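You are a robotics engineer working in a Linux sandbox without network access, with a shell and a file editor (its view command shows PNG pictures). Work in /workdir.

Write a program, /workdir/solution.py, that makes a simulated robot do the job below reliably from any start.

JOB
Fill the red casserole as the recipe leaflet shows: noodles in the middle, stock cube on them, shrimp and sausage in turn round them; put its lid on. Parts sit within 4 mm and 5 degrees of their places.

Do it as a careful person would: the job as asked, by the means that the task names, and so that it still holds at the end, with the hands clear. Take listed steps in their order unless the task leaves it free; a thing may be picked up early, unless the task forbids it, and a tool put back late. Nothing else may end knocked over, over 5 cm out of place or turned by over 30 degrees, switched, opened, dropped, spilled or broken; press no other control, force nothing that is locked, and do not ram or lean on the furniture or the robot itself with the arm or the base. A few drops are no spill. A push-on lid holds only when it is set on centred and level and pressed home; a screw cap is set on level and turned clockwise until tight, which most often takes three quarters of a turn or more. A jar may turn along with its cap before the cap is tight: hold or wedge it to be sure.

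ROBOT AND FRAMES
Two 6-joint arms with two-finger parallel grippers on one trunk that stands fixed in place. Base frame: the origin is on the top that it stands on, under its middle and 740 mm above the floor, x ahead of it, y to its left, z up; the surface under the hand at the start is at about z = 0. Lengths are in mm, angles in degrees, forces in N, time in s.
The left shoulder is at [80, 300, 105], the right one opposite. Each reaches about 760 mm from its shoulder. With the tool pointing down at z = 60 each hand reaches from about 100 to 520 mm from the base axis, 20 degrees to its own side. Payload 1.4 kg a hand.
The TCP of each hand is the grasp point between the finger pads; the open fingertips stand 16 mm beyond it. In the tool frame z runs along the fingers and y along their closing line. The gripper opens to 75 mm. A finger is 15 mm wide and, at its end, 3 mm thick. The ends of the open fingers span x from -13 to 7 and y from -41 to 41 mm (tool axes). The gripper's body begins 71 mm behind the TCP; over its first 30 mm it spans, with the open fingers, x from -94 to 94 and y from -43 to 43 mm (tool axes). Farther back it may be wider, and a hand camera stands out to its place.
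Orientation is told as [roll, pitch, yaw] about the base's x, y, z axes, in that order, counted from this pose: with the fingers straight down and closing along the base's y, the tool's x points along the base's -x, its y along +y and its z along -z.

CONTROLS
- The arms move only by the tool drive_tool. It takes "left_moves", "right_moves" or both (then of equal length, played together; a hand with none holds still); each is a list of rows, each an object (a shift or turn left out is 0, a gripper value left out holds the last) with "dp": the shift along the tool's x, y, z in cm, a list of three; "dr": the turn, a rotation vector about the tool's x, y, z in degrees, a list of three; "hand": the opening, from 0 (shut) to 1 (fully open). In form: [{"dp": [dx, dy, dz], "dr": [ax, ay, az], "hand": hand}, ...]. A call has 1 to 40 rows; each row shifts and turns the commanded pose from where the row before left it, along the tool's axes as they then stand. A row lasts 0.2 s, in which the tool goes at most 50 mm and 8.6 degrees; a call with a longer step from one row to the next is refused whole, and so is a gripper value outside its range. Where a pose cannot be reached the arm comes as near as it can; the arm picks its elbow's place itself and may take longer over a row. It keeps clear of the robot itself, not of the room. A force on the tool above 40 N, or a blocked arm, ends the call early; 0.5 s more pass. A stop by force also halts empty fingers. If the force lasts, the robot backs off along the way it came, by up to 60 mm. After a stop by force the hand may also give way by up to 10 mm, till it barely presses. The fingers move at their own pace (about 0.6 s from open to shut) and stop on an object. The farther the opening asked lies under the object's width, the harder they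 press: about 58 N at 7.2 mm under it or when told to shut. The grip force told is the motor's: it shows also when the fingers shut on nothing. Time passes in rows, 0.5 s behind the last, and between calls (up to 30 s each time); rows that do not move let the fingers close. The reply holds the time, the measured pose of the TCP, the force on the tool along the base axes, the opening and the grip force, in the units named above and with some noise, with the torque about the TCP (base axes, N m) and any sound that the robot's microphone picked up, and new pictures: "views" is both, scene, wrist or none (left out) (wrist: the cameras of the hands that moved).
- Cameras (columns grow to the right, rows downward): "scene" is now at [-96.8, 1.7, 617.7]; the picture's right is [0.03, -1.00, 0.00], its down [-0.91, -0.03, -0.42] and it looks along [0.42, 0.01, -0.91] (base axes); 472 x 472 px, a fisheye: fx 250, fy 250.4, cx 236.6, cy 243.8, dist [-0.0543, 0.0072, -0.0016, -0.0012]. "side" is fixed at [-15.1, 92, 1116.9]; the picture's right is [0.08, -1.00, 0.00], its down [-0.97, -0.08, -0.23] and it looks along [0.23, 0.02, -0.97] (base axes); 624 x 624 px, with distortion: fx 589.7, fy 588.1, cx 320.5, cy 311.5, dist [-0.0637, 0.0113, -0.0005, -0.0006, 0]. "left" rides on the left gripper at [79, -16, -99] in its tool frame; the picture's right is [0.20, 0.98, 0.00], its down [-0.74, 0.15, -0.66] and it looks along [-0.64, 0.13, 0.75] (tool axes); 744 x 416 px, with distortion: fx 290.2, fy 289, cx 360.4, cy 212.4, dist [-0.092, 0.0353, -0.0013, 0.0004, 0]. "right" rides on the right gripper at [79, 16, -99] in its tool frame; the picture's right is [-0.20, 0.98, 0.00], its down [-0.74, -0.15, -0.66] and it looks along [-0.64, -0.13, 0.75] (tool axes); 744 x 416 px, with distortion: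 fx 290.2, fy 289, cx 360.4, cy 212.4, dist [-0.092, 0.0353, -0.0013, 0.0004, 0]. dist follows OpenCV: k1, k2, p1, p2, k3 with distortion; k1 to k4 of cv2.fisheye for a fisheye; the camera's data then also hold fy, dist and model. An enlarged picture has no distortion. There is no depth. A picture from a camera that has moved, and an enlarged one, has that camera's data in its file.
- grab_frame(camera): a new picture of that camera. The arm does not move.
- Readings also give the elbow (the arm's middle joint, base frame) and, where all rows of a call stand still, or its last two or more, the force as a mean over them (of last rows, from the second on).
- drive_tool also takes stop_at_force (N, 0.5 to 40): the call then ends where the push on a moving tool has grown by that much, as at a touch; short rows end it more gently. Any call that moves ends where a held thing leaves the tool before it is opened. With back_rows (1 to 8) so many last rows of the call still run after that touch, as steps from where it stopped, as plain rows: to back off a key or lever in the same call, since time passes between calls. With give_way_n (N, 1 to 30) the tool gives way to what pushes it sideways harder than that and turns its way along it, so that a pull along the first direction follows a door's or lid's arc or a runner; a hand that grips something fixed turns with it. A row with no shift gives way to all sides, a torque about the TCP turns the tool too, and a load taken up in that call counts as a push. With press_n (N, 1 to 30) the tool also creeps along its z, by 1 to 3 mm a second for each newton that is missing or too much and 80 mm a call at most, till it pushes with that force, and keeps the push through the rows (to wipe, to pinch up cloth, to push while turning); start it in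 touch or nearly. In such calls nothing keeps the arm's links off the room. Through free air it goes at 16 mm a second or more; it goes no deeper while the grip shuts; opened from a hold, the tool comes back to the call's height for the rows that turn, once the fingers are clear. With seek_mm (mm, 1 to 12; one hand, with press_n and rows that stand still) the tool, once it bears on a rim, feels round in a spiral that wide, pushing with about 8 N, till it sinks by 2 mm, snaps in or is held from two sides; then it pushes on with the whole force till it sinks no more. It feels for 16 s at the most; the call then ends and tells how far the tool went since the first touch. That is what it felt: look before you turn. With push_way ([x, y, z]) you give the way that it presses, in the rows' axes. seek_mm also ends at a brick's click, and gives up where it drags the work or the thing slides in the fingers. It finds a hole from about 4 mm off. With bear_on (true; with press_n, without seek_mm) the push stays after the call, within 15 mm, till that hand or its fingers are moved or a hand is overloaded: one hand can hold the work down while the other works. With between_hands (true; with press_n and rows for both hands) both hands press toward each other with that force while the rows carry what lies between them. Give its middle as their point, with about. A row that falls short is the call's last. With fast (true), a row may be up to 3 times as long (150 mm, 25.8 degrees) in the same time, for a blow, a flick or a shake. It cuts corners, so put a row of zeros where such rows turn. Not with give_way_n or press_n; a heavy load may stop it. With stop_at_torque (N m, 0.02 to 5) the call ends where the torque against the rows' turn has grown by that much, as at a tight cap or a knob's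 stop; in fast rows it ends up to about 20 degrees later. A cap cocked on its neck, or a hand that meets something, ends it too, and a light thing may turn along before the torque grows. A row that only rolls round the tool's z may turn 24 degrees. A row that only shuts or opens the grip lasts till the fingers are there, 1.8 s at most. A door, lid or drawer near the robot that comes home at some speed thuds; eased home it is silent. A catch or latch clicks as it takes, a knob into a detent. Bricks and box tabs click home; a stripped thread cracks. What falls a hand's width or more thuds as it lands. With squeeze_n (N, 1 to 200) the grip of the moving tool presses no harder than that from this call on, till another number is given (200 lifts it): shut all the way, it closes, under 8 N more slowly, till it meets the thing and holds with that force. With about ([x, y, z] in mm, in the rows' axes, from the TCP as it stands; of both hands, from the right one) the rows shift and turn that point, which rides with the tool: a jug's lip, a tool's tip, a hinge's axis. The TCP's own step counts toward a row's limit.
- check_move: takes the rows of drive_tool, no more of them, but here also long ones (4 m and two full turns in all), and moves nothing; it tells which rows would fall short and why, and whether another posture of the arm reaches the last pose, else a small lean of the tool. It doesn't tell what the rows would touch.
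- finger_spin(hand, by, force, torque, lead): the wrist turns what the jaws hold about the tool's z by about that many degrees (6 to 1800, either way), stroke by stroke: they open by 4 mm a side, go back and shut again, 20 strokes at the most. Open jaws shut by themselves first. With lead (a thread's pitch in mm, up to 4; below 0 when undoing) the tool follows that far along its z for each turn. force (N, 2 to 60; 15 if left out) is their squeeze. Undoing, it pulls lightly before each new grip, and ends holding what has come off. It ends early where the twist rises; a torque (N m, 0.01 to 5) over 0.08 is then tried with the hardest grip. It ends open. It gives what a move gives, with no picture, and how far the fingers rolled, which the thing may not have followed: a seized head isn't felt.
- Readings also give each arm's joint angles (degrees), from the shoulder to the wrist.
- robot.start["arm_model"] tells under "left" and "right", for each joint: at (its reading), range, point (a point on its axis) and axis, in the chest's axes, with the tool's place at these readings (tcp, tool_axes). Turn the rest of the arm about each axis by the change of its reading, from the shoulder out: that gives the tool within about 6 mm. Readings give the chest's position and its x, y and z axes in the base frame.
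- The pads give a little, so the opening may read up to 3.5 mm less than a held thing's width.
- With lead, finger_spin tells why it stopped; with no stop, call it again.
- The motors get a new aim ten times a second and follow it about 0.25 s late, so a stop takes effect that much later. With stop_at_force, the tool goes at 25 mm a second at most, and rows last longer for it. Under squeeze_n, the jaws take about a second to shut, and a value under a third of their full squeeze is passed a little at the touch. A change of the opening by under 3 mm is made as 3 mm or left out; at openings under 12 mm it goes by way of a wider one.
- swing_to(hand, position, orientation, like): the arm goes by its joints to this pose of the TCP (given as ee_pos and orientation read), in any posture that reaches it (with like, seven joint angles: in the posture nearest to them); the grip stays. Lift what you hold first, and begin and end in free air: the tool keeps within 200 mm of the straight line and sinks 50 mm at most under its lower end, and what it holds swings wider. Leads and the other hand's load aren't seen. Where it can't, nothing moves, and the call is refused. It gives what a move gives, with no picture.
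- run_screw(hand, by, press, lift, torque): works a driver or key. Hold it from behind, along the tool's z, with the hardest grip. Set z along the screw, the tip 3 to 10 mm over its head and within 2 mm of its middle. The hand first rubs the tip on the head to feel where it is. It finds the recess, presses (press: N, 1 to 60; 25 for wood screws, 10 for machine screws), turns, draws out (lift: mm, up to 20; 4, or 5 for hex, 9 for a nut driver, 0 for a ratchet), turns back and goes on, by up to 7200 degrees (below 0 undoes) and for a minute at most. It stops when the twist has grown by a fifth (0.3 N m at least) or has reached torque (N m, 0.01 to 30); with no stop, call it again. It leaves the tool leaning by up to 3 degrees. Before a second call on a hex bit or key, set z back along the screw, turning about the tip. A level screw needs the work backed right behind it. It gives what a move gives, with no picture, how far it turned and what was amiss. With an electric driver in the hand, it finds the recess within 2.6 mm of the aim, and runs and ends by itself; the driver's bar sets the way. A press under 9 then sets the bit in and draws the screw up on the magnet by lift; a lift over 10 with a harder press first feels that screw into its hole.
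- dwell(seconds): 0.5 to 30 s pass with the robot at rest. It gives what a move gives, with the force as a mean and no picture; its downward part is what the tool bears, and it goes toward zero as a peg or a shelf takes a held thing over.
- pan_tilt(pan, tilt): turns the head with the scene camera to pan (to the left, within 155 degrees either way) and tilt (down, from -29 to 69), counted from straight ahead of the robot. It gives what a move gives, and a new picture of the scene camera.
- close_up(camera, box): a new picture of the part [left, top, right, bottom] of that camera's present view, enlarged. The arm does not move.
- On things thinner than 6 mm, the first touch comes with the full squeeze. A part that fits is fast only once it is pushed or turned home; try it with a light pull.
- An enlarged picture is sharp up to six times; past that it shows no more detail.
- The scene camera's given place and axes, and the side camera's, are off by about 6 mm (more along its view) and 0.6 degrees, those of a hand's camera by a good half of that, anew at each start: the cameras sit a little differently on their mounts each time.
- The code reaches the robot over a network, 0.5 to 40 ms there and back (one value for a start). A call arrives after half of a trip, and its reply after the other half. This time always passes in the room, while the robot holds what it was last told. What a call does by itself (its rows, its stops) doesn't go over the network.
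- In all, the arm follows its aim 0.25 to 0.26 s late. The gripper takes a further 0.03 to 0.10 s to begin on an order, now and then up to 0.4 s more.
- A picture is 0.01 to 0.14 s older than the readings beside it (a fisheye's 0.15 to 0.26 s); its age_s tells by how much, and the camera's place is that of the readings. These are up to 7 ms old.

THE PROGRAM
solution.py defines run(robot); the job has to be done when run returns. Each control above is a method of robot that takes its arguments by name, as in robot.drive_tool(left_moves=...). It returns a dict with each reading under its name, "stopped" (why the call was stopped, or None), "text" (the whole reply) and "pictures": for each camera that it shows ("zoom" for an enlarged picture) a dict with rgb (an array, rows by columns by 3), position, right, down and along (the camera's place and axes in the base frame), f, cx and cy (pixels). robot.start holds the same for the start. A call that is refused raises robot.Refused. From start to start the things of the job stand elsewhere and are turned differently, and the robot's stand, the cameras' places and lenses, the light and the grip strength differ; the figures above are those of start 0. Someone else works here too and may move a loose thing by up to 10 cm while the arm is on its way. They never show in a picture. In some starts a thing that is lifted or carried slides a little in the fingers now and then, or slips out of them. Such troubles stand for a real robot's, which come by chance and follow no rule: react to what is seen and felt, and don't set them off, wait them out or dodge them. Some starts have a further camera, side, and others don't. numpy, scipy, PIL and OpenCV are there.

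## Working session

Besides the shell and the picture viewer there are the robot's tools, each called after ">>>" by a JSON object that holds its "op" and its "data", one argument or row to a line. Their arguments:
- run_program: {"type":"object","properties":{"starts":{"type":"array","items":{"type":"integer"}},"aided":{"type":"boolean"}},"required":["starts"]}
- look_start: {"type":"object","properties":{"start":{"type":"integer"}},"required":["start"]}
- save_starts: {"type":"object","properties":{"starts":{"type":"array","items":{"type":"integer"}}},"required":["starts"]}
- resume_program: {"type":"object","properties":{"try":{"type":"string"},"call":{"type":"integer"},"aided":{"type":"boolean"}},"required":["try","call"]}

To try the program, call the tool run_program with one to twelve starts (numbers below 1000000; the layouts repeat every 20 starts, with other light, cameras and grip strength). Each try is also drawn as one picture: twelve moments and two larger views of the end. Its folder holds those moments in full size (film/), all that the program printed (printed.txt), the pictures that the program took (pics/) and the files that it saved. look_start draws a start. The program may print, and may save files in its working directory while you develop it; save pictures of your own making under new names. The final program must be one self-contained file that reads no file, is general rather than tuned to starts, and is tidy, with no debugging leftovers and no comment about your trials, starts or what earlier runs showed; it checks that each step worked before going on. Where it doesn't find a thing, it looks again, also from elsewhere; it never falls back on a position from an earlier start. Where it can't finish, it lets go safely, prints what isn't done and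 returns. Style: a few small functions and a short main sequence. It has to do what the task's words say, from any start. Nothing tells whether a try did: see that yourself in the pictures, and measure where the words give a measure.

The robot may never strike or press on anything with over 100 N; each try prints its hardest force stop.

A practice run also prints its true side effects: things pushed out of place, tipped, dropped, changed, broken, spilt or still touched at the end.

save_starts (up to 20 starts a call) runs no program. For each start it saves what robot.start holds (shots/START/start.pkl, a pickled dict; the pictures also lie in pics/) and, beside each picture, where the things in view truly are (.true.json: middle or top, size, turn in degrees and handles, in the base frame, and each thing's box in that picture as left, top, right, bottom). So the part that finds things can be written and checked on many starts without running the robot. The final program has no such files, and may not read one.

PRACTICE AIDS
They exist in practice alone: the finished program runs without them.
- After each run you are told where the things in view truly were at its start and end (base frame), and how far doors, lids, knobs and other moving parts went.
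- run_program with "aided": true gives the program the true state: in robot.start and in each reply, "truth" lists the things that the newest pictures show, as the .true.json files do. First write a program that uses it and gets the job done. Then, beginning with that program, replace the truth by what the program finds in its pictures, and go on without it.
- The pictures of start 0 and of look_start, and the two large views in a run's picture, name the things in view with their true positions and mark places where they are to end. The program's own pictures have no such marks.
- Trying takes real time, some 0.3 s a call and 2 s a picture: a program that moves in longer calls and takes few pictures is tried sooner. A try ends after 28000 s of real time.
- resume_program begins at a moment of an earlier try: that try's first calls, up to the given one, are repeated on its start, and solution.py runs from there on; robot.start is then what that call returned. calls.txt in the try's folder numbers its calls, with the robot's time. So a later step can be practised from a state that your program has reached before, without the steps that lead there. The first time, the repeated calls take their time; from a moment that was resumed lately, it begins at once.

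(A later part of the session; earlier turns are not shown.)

View /workdir/v/a.png

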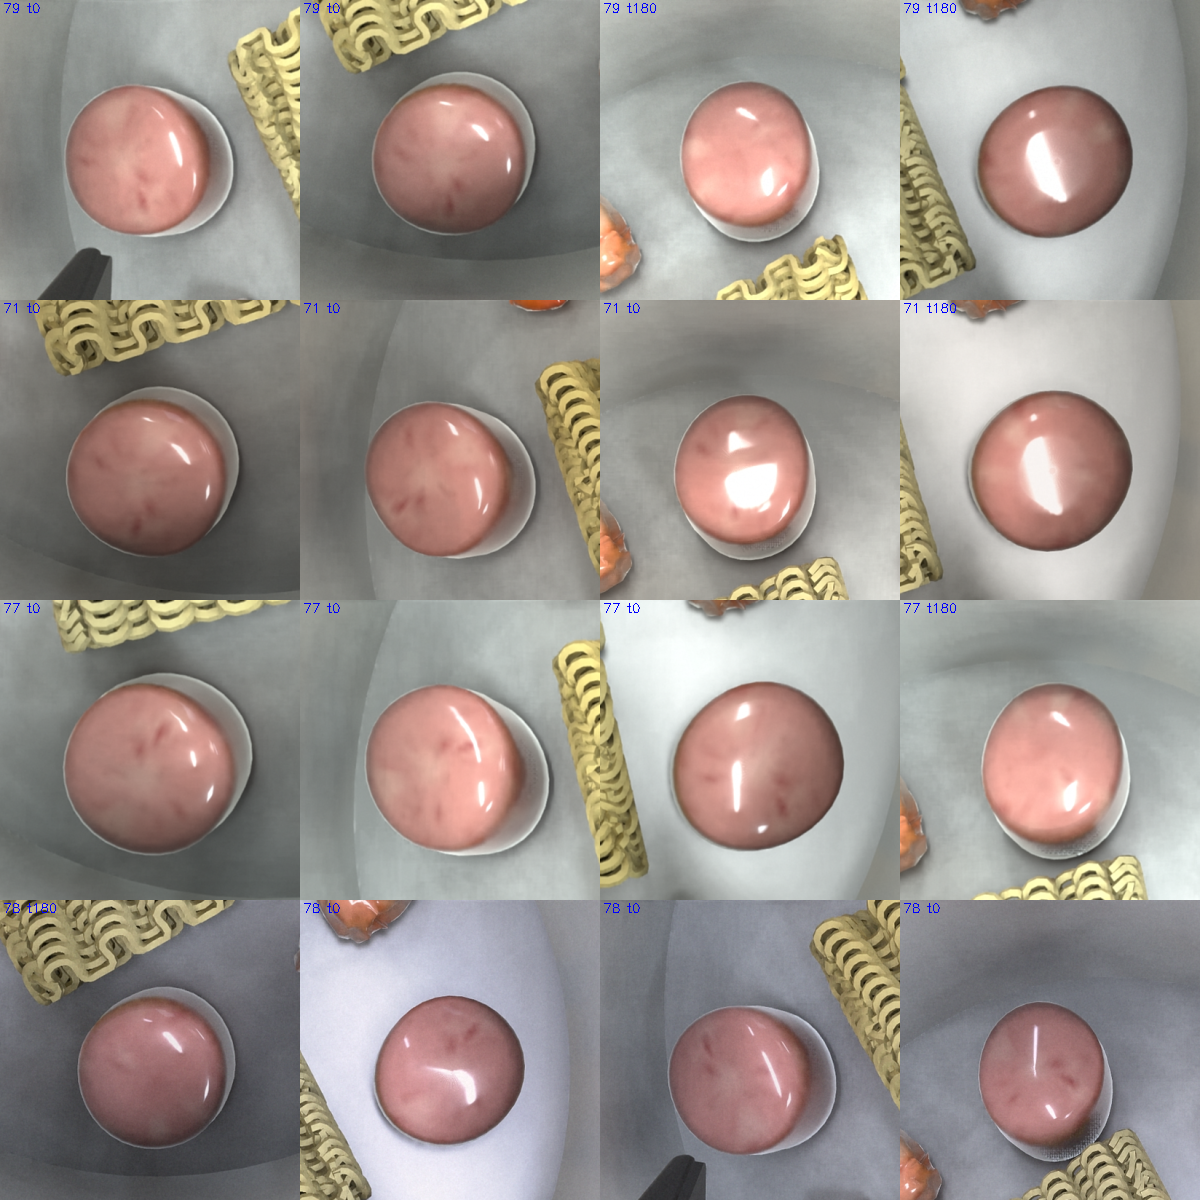

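```bash
cd /workdir && ./b.sh; wc -l src/*.py solution.py; cat b.sh build.sh; cat src/a_geometry.py src/b_arm.py
```

```text
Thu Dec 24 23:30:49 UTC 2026
    97 src/a_geometry.py
   353 src/b_arm.py
   117 src/c_casserole.py
   133 src/d_things.py
   175 src/e_sight.py
   307 src/f_plan.py
   230 src/g_scene.py
   358 src/h_moves.py
   146 src/i_main.py
    63 src/z_debug.py
  1979 solution.py
  3958 total
#!/bin/bash
cd /workdir; ./build.sh src/[a-i]_*.py src/z_debug.py && python3 -m pyflakes solution.py 2>/dev/null | grep -v "redefinition\|multiple"; date
#!/bin/bash
# usage: build.sh extra-files...   (core parts + given files -> solution.py)
cd /workdir; cat "$@" > solution.py; python3 -c "import ast;ast.parse(open('solution.py').read())"
"""Fills the red casserole as its recipe leaflet shows, then puts the lid on.

Lengths are in mm and angles in degrees. A pose is a 4 x 4 matrix in the base frame.
"""
import re
from contextlib import suppress
from dataclasses import dataclass, replace
from functools import cache, cached_property
from itertools import product

import cv2
import numpy as np
from numpy.linalg import inv, norm
from scipy.optimize import least_squares
from scipy.spatial.transform import Rotation


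class Trouble(Exception):
    """A step did not work."""


class Hindered(Trouble):
    """A move falls short, as when the robot's own body is in its way."""


class Blocked(Trouble):
    """The tool bears on something before it is down."""


# ---------------------------------------------------------------- poses

def shift(x=0.0, y=0.0, z=0.0):
    offsets = np.stack(np.broadcast_arrays(x, y, z), -1)
    pose = np.tile(np.eye(4), offsets.shape[:-1] + (1, 1))
    pose[..., :3, 3] = offsets
    return pose


def turn(axis, degrees):
    angle = np.radians(degrees)
    i, j = ('xyz'.index(axis) + 1) % 3, ('xyz'.index(axis) + 2) % 3
    pose = np.tile(np.eye(4), np.shape(angle) + (1, 1))
    pose[..., i, i] = pose[..., j, j] = np.cos(angle)
    pose[..., j, i], pose[..., i, j] = np.sin(angle), -np.sin(angle)
    return pose


def twist(numbers):
    """The pose of a shift and a rotation vector."""
    pose = shift(*numbers[:3])
    pose[:3, :3] = Rotation.from_rotvec(numbers[3:], degrees=True).as_matrix()
    return pose


def untwist(pose):
    return np.r_[pose[:3, 3], Rotation.from_matrix(pose[:3, :3]).as_rotvec(degrees=True)]


def apply(pose, points):
    return np.asarray(points) @ np.swapaxes(pose[..., :3, :3], -1, -2) + pose[..., None, :3, 3]


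def heading(pose):
    return np.degrees(np.arctan2(pose[1, 0], pose[0, 0]))


def slant(pose):
    return np.degrees(np.arccos(np.clip(pose[..., 2, 2], -1, 1)))


def difference(pose, other):
    """How far apart two poses are, in mm and in degrees."""
    change = untwist(inv(pose) @ other)
    return norm(change[:3]), norm(change[3:])


def levelled(pose):
    return shift(*pose[:3, 3]) @ turn('z', heading(pose))


def about(pose, change):
    """The pose shifted, and turned about its own origin, along the base axes."""
    return shift(*pose[:3, 3]) @ change @ shift(*-pose[:3, 3]) @ pose


def grid(*axes):
    return np.array(list(product(*axes)), float)


def circle(radius, z=0.0, count=24):
    angle = np.linspace(0, 2 * np.pi, count, endpoint=False)
    return np.c_[radius * np.cos(angle), radius * np.sin(angle), np.full(count, z)]


def soften(misses):
    """Shrinks large misses, so that they count for little in a least-squares fit."""
    return np.sign(misses) * np.sqrt(np.log1p(misses ** 2))


# ---------------------------------------------------------------- cameras

WARM = np.float32([1, -1.75, .75])


class View:
    """An enlarged picture, which has no distortion, with the pose of its camera and the shapes that block it."""

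    def __init__(self, picture, pose, blocks=()):
        self.rgb, self.neutral = picture['rgb'].astype(np.float32), picture['neutral']
        self.focal, self.centre = picture['f'], np.array([picture['cx'], picture['cy']])
        self.pose = pose
        self.clear = np.pad(np.ones(np.subtract(self.rgb.shape[:2], 8), bool), 4) & ~self.silhouette(blocks)

    @cached_property
    def logs(self):
        return np.log(cv2.GaussianBlur(self.rgb, (0, 0), 1) + 12)

    def contrast(self, weights):
        image = self.logs @ np.float32(weights)
        return image - np.median(image[::4, ::4])

    @cached_property
    def warmth(self):
        """Red and brown are positive, yellow and green negative; wood, white and grey are zero."""
        image = self.logs @ WARM
        image = image - np.clip(np.median(image[::4, ::4]), self.neutral - .015, self.neutral + .015)
        disc = cv2.getStructuringElement(cv2.MORPH_ELLIPSE, (int(self.focal / 55) * 2 + 1,) * 2)
        surroundings = np.clip(2 * cv2.morphologyEx(image, cv2.MORPH_CLOSE, disc) - .04, 0, .12)
        red, _, blue = np.moveaxis(self.rgb, 2, 0)
        burnt_out = np.clip((red - 232) / 12, 0, 1) * np.clip((red - blue - 3) / 8, 0, 1)
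        return image + burnt_out * (surroundings > 0) * np.maximum(surroundings - image, 0)

    def pixels(self, points):
        return flatten(points, self.pose) * self.focal + self.centre

    def rays(self, pixels):
        """Directions in the camera's own axes."""
        return np.c_[(pixels - self.centre) / self.focal, np.ones(len(pixels))]

    def pixel_size(self, point):
        return norm(point - self.pose[:3, 3]) / self.focal

    def at_height(self, point, z):
        """Where the line of sight through a point is at a given height."""
        eye = self.pose[:3, 3]
        return eye + (point - eye) * (z - eye[2]) / (point[2] - eye[2])

    def sample(self, image, points):
        """The image at a two-dimensional array of points, NaN outside it."""
        pixels = self.pixels(points).astype(np.float32)
        return cv2.remap(np.float32(image), pixels, None, cv2.INTER_LINEAR, borderValue=(np.nan,) * 3)

    def shows(self, points):
        column, row = np.clip(self.pixels(points), 0, np.subtract(self.clear.shape[::-1], 1)).astype(int).T
        return self.clear[row, column]

    def silhouette(self, shapes):
        return fill_hulls(self.rgb.shape[:2], map(self.pixels, shapes))


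def flatten(points, camera):
    local = (points - camera[:3, 3]) @ camera[:3, :3]
    return local[..., :2] / np.maximum(local[..., 2:], 1)


def fill_hulls(size, pixel_sets):
    mask = np.zeros(size, np.uint8)
    for pixels in pixel_sets:
        cv2.fillConvexPoly(mask, cv2.convexHull(np.int32(np.clip(pixels, -1e5, 1e5).round())), 1)
    return mask > 0


def camera_pose(picture):
    pose = shift(*picture['position'])
    pose[:3, :3] = Rotation.from_matrix(np.c_[picture['right'], picture['down'], picture['along']]).as_matrix()
    return pose


def close_up(robot, name, pose, points):
    """A picture that just holds the points, or the whole view if there are none."""
    lens = robot.start['pictures'][name]
    size = np.array(lens['rgb'].shape[1::-1])
    low, high = np.zeros(2), size
    if points is not None:
        local = apply(inv(pose), points)
        aside = norm(local[:, :2], axis=1)
        angle = np.minimum(np.arctan2(aside, local[:, 2]), 1.1)
        out = angle if lens.get('model') == 'fisheye' else np.tan(angle)
        out = out * (1 + lens['dist'][0] * out ** 2 + lens['dist'][1] * out ** 4)
        pixels = local[:, :2] * (lens['f'] * out / aside)[:, None] + [lens['cx'], lens['cy']]
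        low, high = np.clip(pixels.min(0), 0, size - 60), np.clip(pixels.max(0), 60, size)
    picture = robot.close_up(camera=name, box=[int(side) for side in np.r_[low, high]])['pictures']['zoom']
    lit = lens['rgb'][lens['rgb'].min(2) > 40]
    return {**picture, 'neutral': np.median(np.log(lit + 12.) @ WARM)}


# ---------------------------------------------------------------- arms

UPPER_ARM, FOREARM, WRIST, ELBOW_BEND = 264.0, 252.2, 74.0, 13.76
LINKS = [shift(x=20), shift(z=UPPER_ARM), shift(z=FOREARM), shift(z=WRIST), shift(), shift(44, 0, 166.3)]
LOWEST = np.array([-130, -80, 22, -85, -82, -114])
HIGHEST = np.array([130, 110, 168, 86, 82, 114])
DOWN = turn('y', 180)

# How an arm differs from its readings: what is expected, and how far off that may be.
FLAWS = np.array([[0, 0, 0, 0, -.8, 0],                      # shoulder mount
                  [0, 0, 0, 0, 0, 0],                        # camera mount
                  [0, 0, 0, 0, 0, 0],                        # joint offsets
                  [0, .04, .1, .3, .85, 0],                  # sag per N m
                  [.21, .05, .03, .08, .11, .04]])           # slack in the gears
FLAW_SPREAD = np.array([[12, 12, 6, .5, .5, .1], [2, 2, 2.5, .3, .3, .3], [2, 1.5, 1.5, 2.5, 2, 4],
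                        [1e-3, .03, .06, .15, .2, 1e-3], [.04, .03, .02, .04, .05, .03]])


def forward(shoulder, joints):
    angles = joints + ELBOW_BEND * np.array([0, 0, -1, 1, 0, 0])
    pose = shoulder
    for number, (axis, link) in enumerate(zip('zyyyxz', LINKS)):
        pose = pose @ turn(axis, angles[..., number]) @ link
    return pose


def inverse(shoulder, pose, elbow=None):
    """The joint angles for tool poses, NaN where the arm is too short. A known elbow angle steadies them."""
    wrist = inv(shoulder) @ pose @ inv(LINKS[5])
    swing = np.degrees(np.arctan2(wrist[..., 1, 3], wrist[..., 0, 3]))
    wrist = turn('z', -swing) @ wrist
    pitch = np.arctan2(wrist[..., 0, 2], wrist[..., 2, 2]) % (2 * np.pi)
    out = wrist[..., 0, 3] - LINKS[0][0, 3] - WRIST * np.sin(pitch)
    up = wrist[..., 2, 3] - WRIST * np.cos(pitch)
    with np.errstate(invalid='ignore'):
        bend = np.arccos((out ** 2 + up ** 2 - UPPER_ARM ** 2 - FOREARM ** 2) / (2 * UPPER_ARM * FOREARM))
    bend = bend if elbow is None else np.radians(elbow - ELBOW_BEND)
    upper = np.arctan2(out, up) - np.arctan2(FOREARM * np.sin(bend), UPPER_ARM + FOREARM * np.cos(bend))
    elbow = bend + np.radians(ELBOW_BEND)
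    lean = -np.arcsin(np.clip(wrist[..., 1, 2], -1, 1))
    roll = np.arctan2(wrist[..., 1, 0], wrist[..., 1, 1])
    return np.degrees(np.stack([np.radians(swing), upper, elbow, pitch - upper - elbow, lean, roll], -1))


def burden(joints):
    """The arm's weight on each joint, in N m."""
    upper, fore, wrist, lean = np.sin(np.radians([joints[1], joints[1:3].sum() - ELBOW_BEND,
                                                  joints[1:4].sum(), joints[4]]))
    return np.r_[0, np.cumsum([1.6 * wrist, 5 * fore, 8.5 * upper])[::-1], -.6 * lean, 0]


def rows_through(poses):
    return [{'dp': list(move[:3] / 10), 'dr': list(move[3:])} for move in map(untwist, inv(poses[:-1]) @ poses[1:])]


def fingers(opening):
    """The two fingers in the tool's axes, amply."""
    sections = ((18, -8, 6), (-12, -32, 8.5), (-37, -54, 18), (-55, -96, 26))
    return [np.array([(x, side * (opening / 2 + y), z) for z, back, thick in sections
                      for x, y in product((back, 10), (-2.5, thick))]) for side in (1, -1)]


def shortfall(pose, actual):
    """What a pose lacks to be at another: x, y, z and heading."""
    return np.r_[(pose - actual)[:3, 3], heading(pose @ inv(actual))]


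class Arm:
    """One arm with its camera. `motors` are the angles it reads, `joints` the true ones."""

    def __init__(self, robot, name):
        self.robot, self.name = robot, name
        self.side = 1 if name == 'left' else -1
        self.origin = shift(60, 300 * self.side, 105)
        self.parked = np.array([30. * self.side, -25, 80, 80, 0, 0])
        self.flaws = FLAWS.copy()
        self.read(robot.start)
        self.mount = inv(forward(self.origin, self.motors)) @ camera_pose(robot.start['pictures'][name])
        self.aim, self.adrift, self.load = self.motors, False, None
        self.friction, self.bias = np.array([.45, 1.3, 1, 1.1, .9, .9]), np.zeros(6)
        self.way, self.turned_at, self.play_then = np.zeros(6), self.motors, np.zeros(6)

    def read(self, reply):
        self.reading = {'position': reply[self.name + '_ee_pos'], 'orientation': reply[self.name + '_orientation'],
                        'like': reply[self.name + '_joint angles']}
        pose = shift(*self.reading['position'])
        pose[:3, :3] = Rotation.from_euler('xyz', self.reading['orientation'], degrees=True).as_matrix()
        self.motors = inverse(self.origin, pose @ DOWN, self.reading['like'][3])
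        self.opening, self.upthrust = reply[self.name + '_opening'], reply[self.name + '_force'][2]

    def play(self, motors):
        """Where each joint is within its slack, from -1 to 1."""
        return np.clip(self.play_then - (motors - self.turned_at) / np.maximum(self.flaws[4], .01), -1, 1)

    def true_joints(self, motors, play):
        return motors + self.flaws[2] + self.flaws[3] * burden(motors) + self.flaws[4] * play

    def camera_at(self, motors, play):
        return forward(self.shoulder, self.true_joints(motors, play)) @ self.lens

    @property
    def shoulder(self):
        return self.origin @ twist(self.flaws[0])

    @property
    def lens(self):
        return self.mount @ twist(self.flaws[1])

    @property
    def joints(self):
        return self.true_joints(self.motors, self.play(self.motors))

    @property
    def pose(self):
        return forward(self.shoulder, self.joints)

    def spare(self, joints):
        """Degrees left to the nearest joint limit, negative when out of reach."""
        motors = joints - self.flaws[2]
        return np.nan_to_num(np.minimum(motors - LOWEST, HIGHEST - motors).min(-1), nan=-99)

    def look(self, points=None):
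        picture = close_up(self.robot, self.name, self.pose @ self.lens, points)
        motors = inverse(self.origin, camera_pose(picture) @ inv(self.mount))
        motors = self.motors if np.isnan(motors).any() else motors
        camera = self.camera_at(motors, self.play(self.motors))
        view = View(picture, camera, [apply(camera @ inv(self.lens), finger) for finger in fingers(self.opening)])
        view.posture = motors, self.play(self.motors)
        return view

    def lead(self, motors):
        """How far the aim has to be ahead of the motors to overcome their friction and the load."""
        load = np.r_[1, .45 + .095 * abs(burden(motors)[1]), 1, 1, 1, 1]
        return self.way * self.friction * load + self.bias

    def rows_to(self, aim, step):
        aim = np.clip(aim, LOWEST - 1.5, HIGHEST + 1.5)
        span = aim - self.aim
        lengths = np.abs(span) @ np.array([11, 11, 9, 4.3, 3, .8]), np.abs(span).sum()
        for count in range(1, int(max(lengths[0] / step, lengths[1] / 8)) + 2):
            poses = forward(self.origin, self.aim + span * np.linspace(0, 1, count + 1)[:, None])
            rows = rows_through(poses)
            if all(norm(row['dp']) <= step / 10 and norm(row['dr']) <= 8 for row in rows):
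                break
        self.aim = aim
        return rows

    def allowed(self, path, opening):
        """Whether the robot's own body leaves room to go through true joint angles, once at the first of them."""
        way = np.vstack([np.linspace(self.joints, path[0], 4)[:-1], path])
        aims = [2 * joints - self.true_joints(joints, 0) for joints in way[1:]]
        aims = np.clip(aims + np.sign(np.diff(way, axis=0)) * self.friction, LOWEST - 1.5, HIGHEST + 1.5)
        rows = rows_through(forward(self.origin, np.vstack([self.aim, aims])))
        text = self.robot.check_move(**{self.name + '_moves': [{**row, 'hand': opening / 75} for row in rows]})['text']
        return all(int(last_short) < 3 for last_short in re.findall(r'(\d+) \(row', text))

    def back_away(self):
        """Moves up and away from the nearest part of the robot's body."""
        pose = forward(self.origin, self.aim)
        away = min(pose[:2, 3] - [(0, 0), (60, 300), (60, -300)], key=norm)
        self.drive(self.rows_to(inverse(self.origin, shift(*22 * away / norm(away), 20) @ pose), 20))

    def relax(self):
        """Aims at where the arm is, which also sets the aim right after a move that fell short."""
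        self.aim, self.way, self.adrift = self.motors, np.zeros(6), True
        with suppress(self.robot.Refused):
            self.read(self.robot.swing_to(hand=self.name, **self.reading))
            self.adrift = False

    def drive(self, rows, **options):
        for first in range(0, len(rows), 40):
            try:
                reply = self.robot.drive_tool(**{self.name + '_moves': rows[first:first + 40]}, **options)
            except self.robot.Refused as refusal:
                self.relax()
                raise Trouble(f'the {self.name} arm refused a move') from refusal
            self.read(reply)
            if reply['stopped'] or 'short by' in reply['text']:
                print('STOP', reply['stopped'], [x[58:170] for x in reply['text'].split('\n') if 'short' in x], self.aim.round(1), self.motors.round(1))  # DEBUG
                self.relax()
                trouble = Trouble if reply['stopped'] and 'would meet' not in reply['text'] else Hindered
                raise trouble(f"the {self.name} arm was stopped: {reply['stopped'] or 'it fell short'}")

    def follow(self, path, step=40):
        """Goes through true joint angles, at most `step` mm in a row, and learns how far to aim ahead."""
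        if self.adrift:
            self.relax()
        rows, motors, aim_before = [], self.motors, self.aim
        for joints in path:
            change = joints - self.true_joints(motors, self.play(motors))
            moving = np.abs(change) > .07
            turning = moving & (np.sign(change) != self.way)
            if turning.any():
                self.play_then = np.where(turning, self.play(motors), self.play_then)
                self.turned_at = np.where(turning, motors, self.turned_at)
                self.way = np.where(turning, np.sign(change), self.way)
                rows += self.rows_to(np.where(turning, motors + self.lead(motors), self.aim), 40)
            motors = np.where(moving, 2 * joints - self.true_joints(joints, -self.way), motors)
            rows += self.rows_to(np.where(moving, motors + self.lead(motors), self.aim), step)
        self.drive(rows + [{}] * (2 if step > 15 or not rows else 0))
        surplus = np.where(self.aim != aim_before, self.aim - self.motors - self.lead(self.motors), 0)
        lesson = .35 * surplus - .21 * np.clip(surplus, -.5, .5)
        self.friction = np.clip(self.friction + lesson * self.way, .2, 2.5)
        self.bias = np.clip(self.bias + lesson, -1.5, 1.5)

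    def line(self, pose, step=12):
        """Goes straight to a tool pose."""
        start = self.pose
        move = untwist(inv(start) @ pose)
        shares = np.linspace(0, 1, int(norm(move[:3]) / 12) + 2)[1:]
        path = inverse(self.shoulder, np.array([start @ twist(move * share) for share in shares]))
        if self.spare(path).min() < -2:
            raise Trouble(f'the {self.name} arm cannot reach')
        self.follow(path, step)

    def change_for(self, move, numbers, parts):
        """The turns of some joints by which the tool makes some parts of a small move in x, y, z and heading."""
        now, turns = self.pose, np.eye(6)[numbers]
        effects = np.array([shortfall(pose, now) for pose in forward(self.shoulder, self.joints + turns)])
        return np.linalg.lstsq(effects.T[parts], move[parts], rcond=None)[0] @ turns

    def edge(self, pose, most):
        """Goes to a pose near by with just the joints that step finely, unless that tips the tool too much."""
        change = self.change_for(shortfall(pose, self.pose), [1, 3, 4, 5], [0, 1, 2, 3])
        if np.abs(change[:5]).max() < most and self.spare(self.joints + change) > 0:
            self.follow([self.joints + change], 12)
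        else:
            self.line(pose)

    def settle(self, pose, within):
        """Brings the tool to a pose, but does not go on pressing if it stays above it."""
        learnt, lag = (self.friction, self.bias), 0
        for _ in range(6):
            if norm(shortfall(pose, self.pose) * [1, 1, .7, .7]) < within:
                return
            self.edge(pose, 1.5)
            above = (self.pose - pose)[2, 3]
            lag = lag + above if above > 1.5 else 0
            if lag > 7 and self.upthrust > 7:
                self.friction, self.bias = learnt
                self.relax()
                raise Blocked(f'the {self.name} hand bears on something')

    def nudge(self, point, way):
        """Moves the fingertips along a level way as far as a point, with the wrist alone and without overshooting."""
        for attempt in range(10):
            lacking = (point - self.pose[:3, 3]) @ way
            if lacking < .6:
                return
            step = lacking - np.clip(lacking - 1.2, 0, 2.5) + .3 * max(attempt - 3, 0)
            self.follow([self.joints + self.change_for(np.r_[step * way, 0], [3, 4, 5], [0, 1, 3])], 4)

    def grip(self, opening, **options):
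        self.drive([{'hand': opening / 75}], **options)
```

```bash
cd /workdir && cat src/c_casserole.py src/d_things.py src/e_sight.py
```

```text
# ---------------------------------------------------------------- the casserole
# Its own frame: the origin under its middle, x to the right and y along the handles, as on the leaflet.

RIM_RADIUS, RIM_Z, FLOOR_Z = 110.0, 68.0, 5.0
HANDLE_Z = 54.0


def handle_marks():
    """Points on the middle line of the two handles, and the level direction across it."""
    legs = [([side * (30.2 - .15 * (out - 118)), end * out, HANDLE_Z], [side, .15 * end, 0])
            for end, side, out in product((1, -1), (1, -1), range(120, 136, 3))]
    return np.array(legs).transpose(1, 0, 2)


def ridges(view, image, points, across, width, reach, contrast):
    """Finds a bright line of the image near each point; gives which were found, and their rays."""
    offsets = np.arange(-reach - width, reach + width + .1, .25)
    side = int(width * 4)
    profiles = view.sample(image, points[:, None] + across[:, None] * offsets[:, None])
    height = np.nan_to_num(profiles[:, side:-side] - np.maximum(profiles[:, :-2 * side], profiles[:, 2 * side:]))
    found = np.flatnonzero(height.max(1) > contrast)
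    window = height[found].argmax(1)[:, None] + np.arange(2 * side + 1)
    bump = profiles[found[:, None], window]
    bump = np.nan_to_num(np.clip(bump - (bump[:, [side]] + bump[:, [0, -1]].max(1)[:, None]) / 2, 0, None))
    middle = (bump * offsets[window]).sum(1) / bump.sum(1)
    return found, view.rays(view.pixels(points[found] + across[found] * middle[:, None]))


def rim_image(view):
    rgb = cv2.GaussianBlur(view.rgb, (0, 0), .7)
    return (rgb[..., 0] - rgb[..., 1:].mean(2)) / (rgb.sum(2) + 30)


def handle_image(view):
    return -np.log(cv2.GaussianBlur(view.rgb, (0, 0), .7)[..., 0].clip(45))


def sight_marks(view, pot, reach):
    """The rim's red line and the black handles: points, directions along them, and the rays that show them."""
    marks = []
    for image, (points, across), width, contrast in (
            (rim_image(view), (circle(RIM_RADIUS, RIM_Z, 120), circle(1, 0, 120)), 3.25, .05),
            (handle_image(view), handle_marks(), 10, .35)):
        image = np.where(view.clear, image, np.nan)
        found, rays = ridges(view, image, apply(pot, points), across @ pot[:3, :3].T, width, reach, contrast)
        marks.append([points[found], np.cross([0, 0, 1], across[found]), rays])
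    return np.concatenate(marks, axis=1)


def mark_misses(marks, camera, pot):
    """By how many mm the rays miss their marks."""
    points, along, rays = marks
    local = inv(pot) @ camera
    normals = np.cross(rays @ local[:3, :3].T, along)
    return ((points - local[:3, 3]) * normals).sum(1) / norm(normals, axis=1)


def fit_casserole(view, pot, reach, spread):
    """The casserole's pose as this view shows it, within a spread in its own axes, and the marks that fit it."""
    change = np.zeros(6)
    for reach, scale in ((reach, reach / 6), (min(reach, 8), 1), (4, .4), (3, .3)):
        marks = sight_marks(view, pot @ twist(change), reach)
        change = least_squares(
            lambda x: np.r_[soften(mark_misses(marks, view.pose, pot @ twist(x)) / scale) / 2, x / spread], change).x
    pot = pot @ twist(change)
    return pot, marks[:, np.abs(mark_misses(marks, view.pose, pot)) < .9]


def calibrate(arm, scene):
    """Learns how the arm differs from its readings, from pictures of the casserole in many postures."""
    views = []
    for joints in calibration_postures(arm, scene):
        travel(arm, scene, joints)
        views.append(arm.look())

    def misses(numbers):
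        arm.flaws = FLAWS + numbers.reshape(FLAWS.shape) * FLAW_SPREAD
        return np.concatenate([mark_misses(marks, arm.camera_at(*view.posture), scene.pot)
                               for view, marks in sightings] + [[]])

    numbers = np.zeros(FLAWS.size)
    for reach in (32, 20, 8):
        for view in views:
            view.pose = arm.camera_at(*view.posture)
        sightings = [(view, fit_casserole(view, scene.pot, reach, [reach, reach, 5, 1, 1, 3])[1])
                     for view in views]
        sightings = [(view, marks) for view, marks in sightings if marks.shape[1] >= 40]
        numbers = least_squares(lambda x: np.r_[.6 * soften(misses(x) * 8 / reach), x], numbers).x
    error = np.abs(misses(numbers))
    print('cal', arm.name, len(sightings), np.percentile(error, [50, 90]).round(2), arm.flaws[:3].round(1).tolist())  # DEBUG
    if len(sightings) < 6 or np.percentile(error, 75) > 1.2:
        raise Trouble(f'the {arm.name} arm could not be calibrated')


def calibration_postures(arm, scene, count=10):
    """Widely differing postures from which the hand's camera has a good view of the rim."""
    x, y = scene.pot[:2, 3]
    low, high = [150, y - 330, TRAVEL_Z, -10, -20, -105], [x + 80, y + 150, TRAVEL_Z + 50, 45, 20, 105]
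    x, y, z, tilt, lean, roll = np.random.default_rng(0).uniform(low, high, (5000, 6)).T
    swing = np.degrees(np.arctan2(y - arm.origin[1, 3], x - arm.origin[0, 3]))
    poses = shift(x, y, z) @ turn('z', swing) @ turn('y', 180 - tilt) @ turn('x', lean) @ turn('z', roll)
    joints = inverse(arm.shoulder, poses)
    cameras = inv(poses @ arm.lens) @ scene.pot
    rim = apply(cameras, circle(RIM_RADIUS, RIM_Z))
    across, down = rim[..., 0] / np.abs(rim[..., 2]), rim[..., 1] / np.abs(rim[..., 2])
    seen = (rim[..., 2] > 0) & (np.abs(across) < 1.2) & (np.abs(down) < .68) & (np.abs(across) > down + .4)
    above = apply(inv(cameras), np.zeros((1, 3)))[:, 0] - [0, 0, RIM_Z]
    good = (arm.spare(joints) > 4) & (seen.mean(1) > .55) & (norm(above[:, :2], axis=1) < 1.6 * above[:, 2])
    joints = joints[good][clearance(arm, scene, poses[good], 75) > 18]
    if len(joints) < count:
        raise Trouble(f'the {arm.name} arm has no view of the casserole')
    chosen = [0]
    while len(chosen) < count:
        chosen.append(norm((joints[:, None] - joints[chosen]) * [2, 1.5, 1, 1, 1, .5], axis=2).min(1).argmax())
    return sorted(joints[chosen], key=lambda posture: posture[5])


# ---------------------------------------------------------------- the things

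@dataclass(eq=False)
class Kind:
    name: str
    half: tuple              # half its size
    rounding: float          # the corner radius of its outline from above
    pieces: list             # point sets whose convex hulls make up its shape
    turns: int               # how often it looks the same in a full turn
    warmth: tuple = ()       # the range of its colour, from the end that is nearer to zero
    glossy: bool = False     # whether its lower half takes on the colour of the ground
    sheen: float = 0         # how far it seems to stand off the casserole's wall because it mirrors it
    grip_yaws: tuple = ()    # ways in which the fingers may close on it
    rough_yaws: tuple = ()   # further ways, in which it may turn as they close
    tip_gap: float = 6       # how far the fingertips stay above its foot
    squeeze: float = 6       # N
    upright: 'Kind' = None   # what it is when stood up, if it lies on its side

    @property
    def family(self):
        return self.upright or self


@dataclass(eq=False)
class Solid:
    """A box with rounded upright edges."""
    pose: np.ndarray
    half: tuple
    rounding: float = 0

    def distance(self, points):
        local = np.abs(apply(inv(self.pose), points)) - self.half
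        corner = local[..., :2] + self.rounding
        side = norm(np.maximum(corner, 0), axis=-1) + np.minimum(corner.max(-1), 0) - self.rounding
        return np.hypot(np.maximum(side, 0), np.maximum(local[..., 2], 0)) + np.minimum(
            np.maximum(side, local[..., 2]), 0)

    def corners(self):
        return np.maximum(apply(self.pose, block(self.half, 0)), [-np.inf, -np.inf, 0])


@dataclass(eq=False)
class Thing:
    kind: Kind
    pose: np.ndarray
    quality: float = 1            # how well its outline fitted
    sighting: 'Thing' = None      # how the head's camera saw it
    pushed: tuple = None          # the way it was last pushed, and where that should have brought its middle

    @property
    def middle(self):
        return self.pose[:3, 3]

    @property
    def solid(self):
        return Solid(self.pose, self.kind.half, self.kind.rounding)

    def shapes(self, grown=0):
        return [apply(self.pose, piece * (1 + grown / np.array(self.kind.half))) for piece in self.kind.pieces]


def lathe(*rings):
    return np.vstack([circle(radius, z, 36) for radius, z in rings])


def block(half, bevel):
    return np.vstack([grid((1, -1), (1, -1), (1, -1)) * (np.array(half) - bevel * (1 - axis)) for axis in np.eye(3)])


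def chain(*beads):
    """A bent body through beads given by x, y, z, radius and half height."""
    ball = np.vstack([circle(np.cos(angle), np.sin(angle), 16) for angle in np.radians(range(-88, 89, 22))])
    beads = [ball * [radius, radius, height] + [x, y, z] for x, y, z, radius, height in beads]
    return [np.vstack(pair) for pair in zip(beads, beads[1:])]


def fallen(kind):
    """The same thing on its side, with its axis along x."""
    return replace(kind, half=kind.half[::-1], rounding=min(kind.rounding, 4), turns=2, upright=kind,
                   pieces=[apply(turn('y', 90), piece) for piece in kind.pieces],
                   grip_yaws=(0, 90), rough_yaws=(20, 40, 70, 110, 140, 160))


def alike(kind):
    """The turns that leave a thing looking the same."""
    return turn('z', np.arange(kind.turns) * 360 / kind.turns)


def nearest_alike(kind, pose, other):
    """The same thing's pose, turned as nearly like another as it looks the same."""
    poses = pose @ alike(kind)
    return poses[(poses[:, :3, :3] * other[:3, :3]).sum((1, 2)).argmax()]


NOODLES = Kind('noodle block', (23, 45, 12), 0, [block((23, 44.5, 10), 2.6)], 2, (-.12, -.33),
               grip_yaws=(90,), rough_yaws=(65, 77, 103, 115), squeeze=12)
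SHRIMP = Kind('shrimp', (20.5, 16.5, 7.5), 13,
              chain((-11.5, -9.9, -1.8, 7.6, 5.7), (-14.2, -1.8, -.3, 7.2, 5.3), (-9.4, 5.5, .3, 8.7, 7.2),
                    (-1.6, 8.7, .3, 8.9, 7.3), (7, 5.3, 0, 9.7, 8.2), (11.5, -4, 0, 9.8, 7)), 1, (.05, 2),
              grip_yaws=(90, 99, -77, -87), tip_gap=-.5, sheen=1.2,
              rough_yaws=(-60, -45, -30, -15, 30, 45, 60, 120, 135, 150, 165, 210, 225, 240))
SAUSAGE = Kind('sausage', (16.5, 16.5, 14), 16.5,
               [lathe((13.8, -13.6), (15.8, -10.4), (16.7, -4), (16.7, 4), (15.8, 10.4), (13.8, 13.6))], 24, (.15, 2),
               glossy=True, grip_yaws=(0,))
CUBE = Kind('stock cube', (10.5, 10.5, 9.5), 0, [block((10.5, 10.5, 9.5), .6)], 4, (.05, 2),
            grip_yaws=(0,), rough_yaws=(15, 30, 60, 75))
KNOB = Kind('lid', (17, 17, 6), 17, [lathe((16, -6), (17, -4), (17, 4), (15, 6)), lathe((8, -6), (8, -20)),
                                     lathe((15, -22), (9, -18))], 24, grip_yaws=(0,), tip_gap=-3, squeeze=200)
OTHER = Kind('thing that is not in the recipe', (17, 17, 10.5), 17, [lathe((15, -10.5), (17, 0), (15, 10.5))], 24,
             (.15, 2))
PEPPER = Kind('pepper square', (16, 16, 5), 5, [block((16, 16, 5), 3)], 4, (-.35, -3))
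BLADE = Kind('shut fingers', (9, 0, 12), 0, [block((9, 0, 12), 0)], 2, grip_yaws=(0,), tip_gap=13)
FINGER_BACK = 4.9
POSTURES = {SAUSAGE: [SAUSAGE, fallen(SAUSAGE)], PEPPER: [PEPPER], NOODLES: [NOODLES], SHRIMP: [SHRIMP],
            CUBE: [CUBE, fallen(CUBE)]}
KNOB_Z, LID_RADIUS, SEAT_Z = 52.0, 113.0, 60.0

# The leaflet's steps: what goes in, and its places in the casserole's frame.
QUARTERS = turn('z', [0, 90, 180, 270])
RECIPE = [(NOODLES, shift([23.8, -23.8], 0, FLOOR_Z + 12)),
          (SHRIMP, QUARTERS @ shift(-27.1, 76.3, FLOOR_Z + 7.5) @ turn('z', -6)),
          (SAUSAGE, QUARTERS @ shift(29.3, 71, FLOOR_Z + 14)),
          (CUBE, shift([0], 0, FLOOR_Z + 24 + 9.5))]
TOLERANCE = np.array([4, 5])     # mm and degrees


def misfit(thing, place):
    """How far a thing is from a place, as a share of what the job allows."""
    offset = inv(place) @ nearest_alike(thing.kind, thing.pose, place)
    askew = 0 if thing.kind is SAUSAGE else abs(heading(offset))
    return max(*(norm(offset[:2, 3]), askew) / TOLERANCE, slant(offset) / 10, 9 * bool(thing.kind.upright))


# ---------------------------------------------------------------- seeing things

def tone(view, kind):
    """1 where the picture has the colour of the kind, 0 on what lies behind it."""
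    if kind is KNOB:
        return np.clip(-view.contrast([1, 0, 0]) / .3 - .7, 0, 1) * np.clip(2 - np.abs(view.warmth) / .05, 0, 1)
    warmth = view.warmth
    if kind.family is CUBE:     # the yellow of the noodles bleeds into its edges
        warmth = warmth + .07 * cv2.dilate(np.uint8(warmth < -.11), np.ones((int(view.focal / 25),) * 2))
    return np.clip(warmth / (kind.warmth[0] * .7 + np.sign(kind.warmth[0]) * .06), 0, 1)


def hull_order(flat):
    return cv2.convexHull(np.float32(flat * 1000), returnPoints=False)[:, 0]


def covered(points, corners):
    """Which flat points lie within a convex polygon."""
    sides, offsets = np.roll(corners, -1, 0) - corners, points[:, None] - corners
    return (sides[:, 0] * offsets[..., 1] - sides[:, 1] * offsets[..., 0] > 0).all(1)


def outline(kind, camera):
    """Points round a thing's outline, and the directions along it and out of it; all in the thing's axes."""
    loops = [piece[hull_order(flatten(piece, camera))] for piece in kind.pieces]
    found = []
    for loop in loops:
        loop = np.vstack([loop, loop[0]])
        way = np.r_[0, np.cumsum(norm(np.diff(flatten(loop, camera), axis=0), axis=1))] * norm(camera[:3, 3])
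        stops = np.arange(0, way[-1], max(kind.half) / 14)
        behind, points, ahead = (np.array([np.interp(stops + lead, way, axis, period=way[-1]) for axis in loop.T]).T
                                 for lead in (-1, 0, 1))
        out = np.cross(ahead - behind, points - camera[:3, 3])
        found.append([points, ahead - behind, out / norm(out, axis=1)[:, None]])
    found = np.concatenate(found, axis=1)
    beside = flatten(found[0] + .05 * found[2], camera)
    return found[:, ~np.any([covered(beside, flatten(loop, camera)) for loop in loops], axis=0)]


def steps(view, image, points, out, reach):
    """Finds where the image drops from 1 to 0 near each point; gives which were found, and their rays."""
    side, pitch = 7, .25
    offsets = np.arange(-reach - side * pitch, reach + side * pitch + .1, pitch)
    profiles = view.sample(image, points[:, None] + out[:, None] * offsets[:, None])
    windows = np.lib.stride_tricks.sliding_window_view(profiles, 2 * side + 1, axis=1)
    drop = np.nan_to_num(windows[..., :side].mean(2) - windows[..., -side:].mean(2))
    drop *= 1 - .3 * np.abs(offsets[side:-side]) / reach
    found = np.flatnonzero(drop.max(1) > .3)
    best = drop[found].argmax(1)
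    window = windows[found, best]
    high, low = window[:, :3].mean(1), window[:, -3:].mean(1)
    share = np.clip((window.mean(1) - low) / np.maximum(high - low, .1), 0, 1)
    edge = offsets[side + best] + (share - .5) * (2 * side + 1) * pitch
    return found, view.rays(view.pixels(points[found] + out[found] * edge[:, None]))


def sight_outline(view, image, kind, pose, reach):
    """The marks on the part of a thing's outline that is in sight, and how many there should be."""
    points, along, out = outline(kind, inv(pose) @ view.pose)
    spots = apply(pose, points)
    shown = np.flatnonzero(view.shows(spots) & (spots[:, 2] > pose[2, 3] - (5 if kind.glossy else 99)))
    if not len(shown):
        return np.zeros((3, 0, 3)), 0
    found, rays = steps(view, image, spots[shown], out[shown] @ pose[:3, :3].T, reach)
    return np.array([points[shown[found]], along[shown[found]], rays]), len(shown)


def fit_thing(views, kind, pose, spread, reach=6):
    """The pose that fits the outlines best within a spread along the base axes, and how well, from 0 to 1."""
    def misses(change):
        moved = about(pose, twist(change))
        return [mark_misses(marks, view.pose, moved) for view, (marks, _) in zip(views, sightings)]

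    images, change = [tone(view, kind) for view in views], np.zeros(6)
    for reach in np.linspace(reach, 2.5, 3):
        sightings = [sight_outline(view, image, kind, about(pose, twist(change)), reach)
                     for view, image in zip(views, images)]
        change = least_squares(lambda x: np.r_[soften(np.concatenate(misses(x)) * 3 / reach) / 2, x / spread],
                               change, x_scale=spread, ftol=1e-3).x
    qualities = [np.exp(-(miss / (1 + view.pixel_size(pose[:3, 3]))) ** 2).sum() / count
                 for view, miss, (_, count) in zip(views, misses(change), sightings) if count >= 20]
    return about(pose, twist(change)), min(qualities, default=0)


def match(view, kind, spot, reach, ground):
    """The level pose near a spot at which a thing's silhouette best covers its colour."""
    sight = (spot - view.pose[:3, 3]) / norm(spot - view.pose[:3, 3])
    across = np.cross(view.pose[:3, 1], sight) / norm(np.cross(view.pose[:3, 1], sight))
    plane = np.array([across, np.cross(sight, across)])
    size = int(norm(kind.half)) + 6
    offsets = np.arange(-size - reach, size + reach + 1)
    image = np.where(view.clear, tone(view, kind) - .5, 0)
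    patch = np.nan_to_num(view.sample(image, spot + np.dstack(np.meshgrid(offsets, offsets)) @ plane))
    options = []
    for spin in turn('z', np.arange(0, 360 / kind.turns, 15)):
        inside = np.uint8(fill_hulls((2 * size + 1,) * 2, (apply(spin, p) @ plane.T + size for p in kind.pieces)))
        template = 2 * np.float32(inside) - cv2.dilate(inside, np.ones((7, 7)))
        _, score, _, corner = cv2.minMaxLoc(cv2.matchTemplate(patch, template, cv2.TM_CCORR))
        options.append((score, spot + np.subtract(corner, reach) @ plane, spin))
    _, point, spin = max(options, key=lambda option: option[0])
    for _ in range(2):
        point = view.at_height(point, ground(point, kind) + kind.half[2])
    return shift(*point) @ spin


def recognise(views, starts, doubt=1):
    """The kind, pose and quality that fit best from some first guesses; level unless a tilt fits beyond doubt."""
    rise = .5 if len(views) == 1 else 4
    fits = [(kind, *fit_thing(views, kind, levelled(pose), [6, 6, rise, .2, .2, 15])) for kind, pose in starts]
    if max(fit[2] for fit in fits) < .95 - doubt:
        for (kind, pose, _), (x, y) in product(list(fits), ((1, 0), (-1, 0), (0, 1), (0, -1))):
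            pose, quality = fit_thing(views, kind, about(pose, twist([0, 0, 0, 22 * x, 22 * y, 0])),
                                      [6, 6, rise, 15, 15, 15])
            fits.append((kind, pose, quality - (doubt + .04 * bool(kind.upright) if 10 < slant(pose) < 55 else 1)))
    return max(fits, key=lambda fit: fit[2])


def guesses(view, family, spot, reach, ground):
    return [(kind, match(view, kind, spot, reach, ground)) for kind in POSTURES.get(family, [family])]


def has_hole(view, pose):
    """Whether the top of an upright piece of sausage has a dark hole in it."""
    top = view.at_height(pose[:3, 3] + [0, 0, 10.5], pose[2, 3] + 10.5)
    patch = view.sample(view.logs[..., 0], top + grid(range(-7, 8), range(-7, 8), [0])[None])
    return np.percentile(patch, 6) < np.percentile(patch, 75) - .55


def coloured(view, kind):
    low, high = sorted(kind.warmth)
    reddish = (view.contrast([1, -1, 0]) > 0) | (view.rgb[..., 0] > 240)
    return (view.warmth > low) & (view.warmth < high) & (reddish | (low < 0))


def has_colours(view, thing, free):
    """Whether most of a thing has its colour, with a red tail on a shrimp and nothing red about the cube."""
    body = view.silhouette(thing.shapes()) & view.clear
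    if (coloured(view, thing.kind) & free)[body].sum() <= .55 * body.sum():
        return False
    reddest = np.percentile(view.warmth[body], 97)
    return {SHRIMP: reddest > .16, CUBE: reddest < .22}.get(thing.kind.family, True)


def identify(view, families, spot, free, ground):
    """The thing that fits best near a spot, if any does."""
    things = [Thing(*recognise([view], guesses(view, family, spot, int(max(family.half)), ground)))
              for family in families]
    least = max(.4, *(thing.quality - .15 for thing in things))
    best = max((thing for thing in things if thing.quality > least and has_colours(view, thing, free)),
               key=lambda thing: thing.quality, default=None)
    if best and best.kind is SAUSAGE and has_hole(view, best.pose):
        best.kind = OTHER
    return best


def find_things(view, free, ground):
    """The things within the free part of a picture."""
    things = []
    for families in ((SAUSAGE, SHRIMP, CUBE), (PEPPER,), (NOODLES,)):
        mask = cv2.morphologyEx(np.uint8(coloured(view, families[-1]) & free), cv2.MORPH_CLOSE, np.ones((3, 3)))
        for _ in range(30):
            _, deepest, _, pixel = cv2.minMaxLoc(cv2.distanceTransform(mask, cv2.DIST_L2, 3))
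            spot = view.at_height(apply(view.pose, view.rays([pixel]))[0], 20)
            likely = [family for family in families if deepest * view.pixel_size(spot) > .55 * min(family.half)]
            if not likely:
                break
            cv2.circle(mask, pixel, int(deepest * 1.3), 0, -1)
            thing = identify(view, likely, spot, free, ground)
            if thing:
                things.append(thing)
                free = free & ~view.silhouette(thing.shapes(2))
                mask &= free
    return things
```

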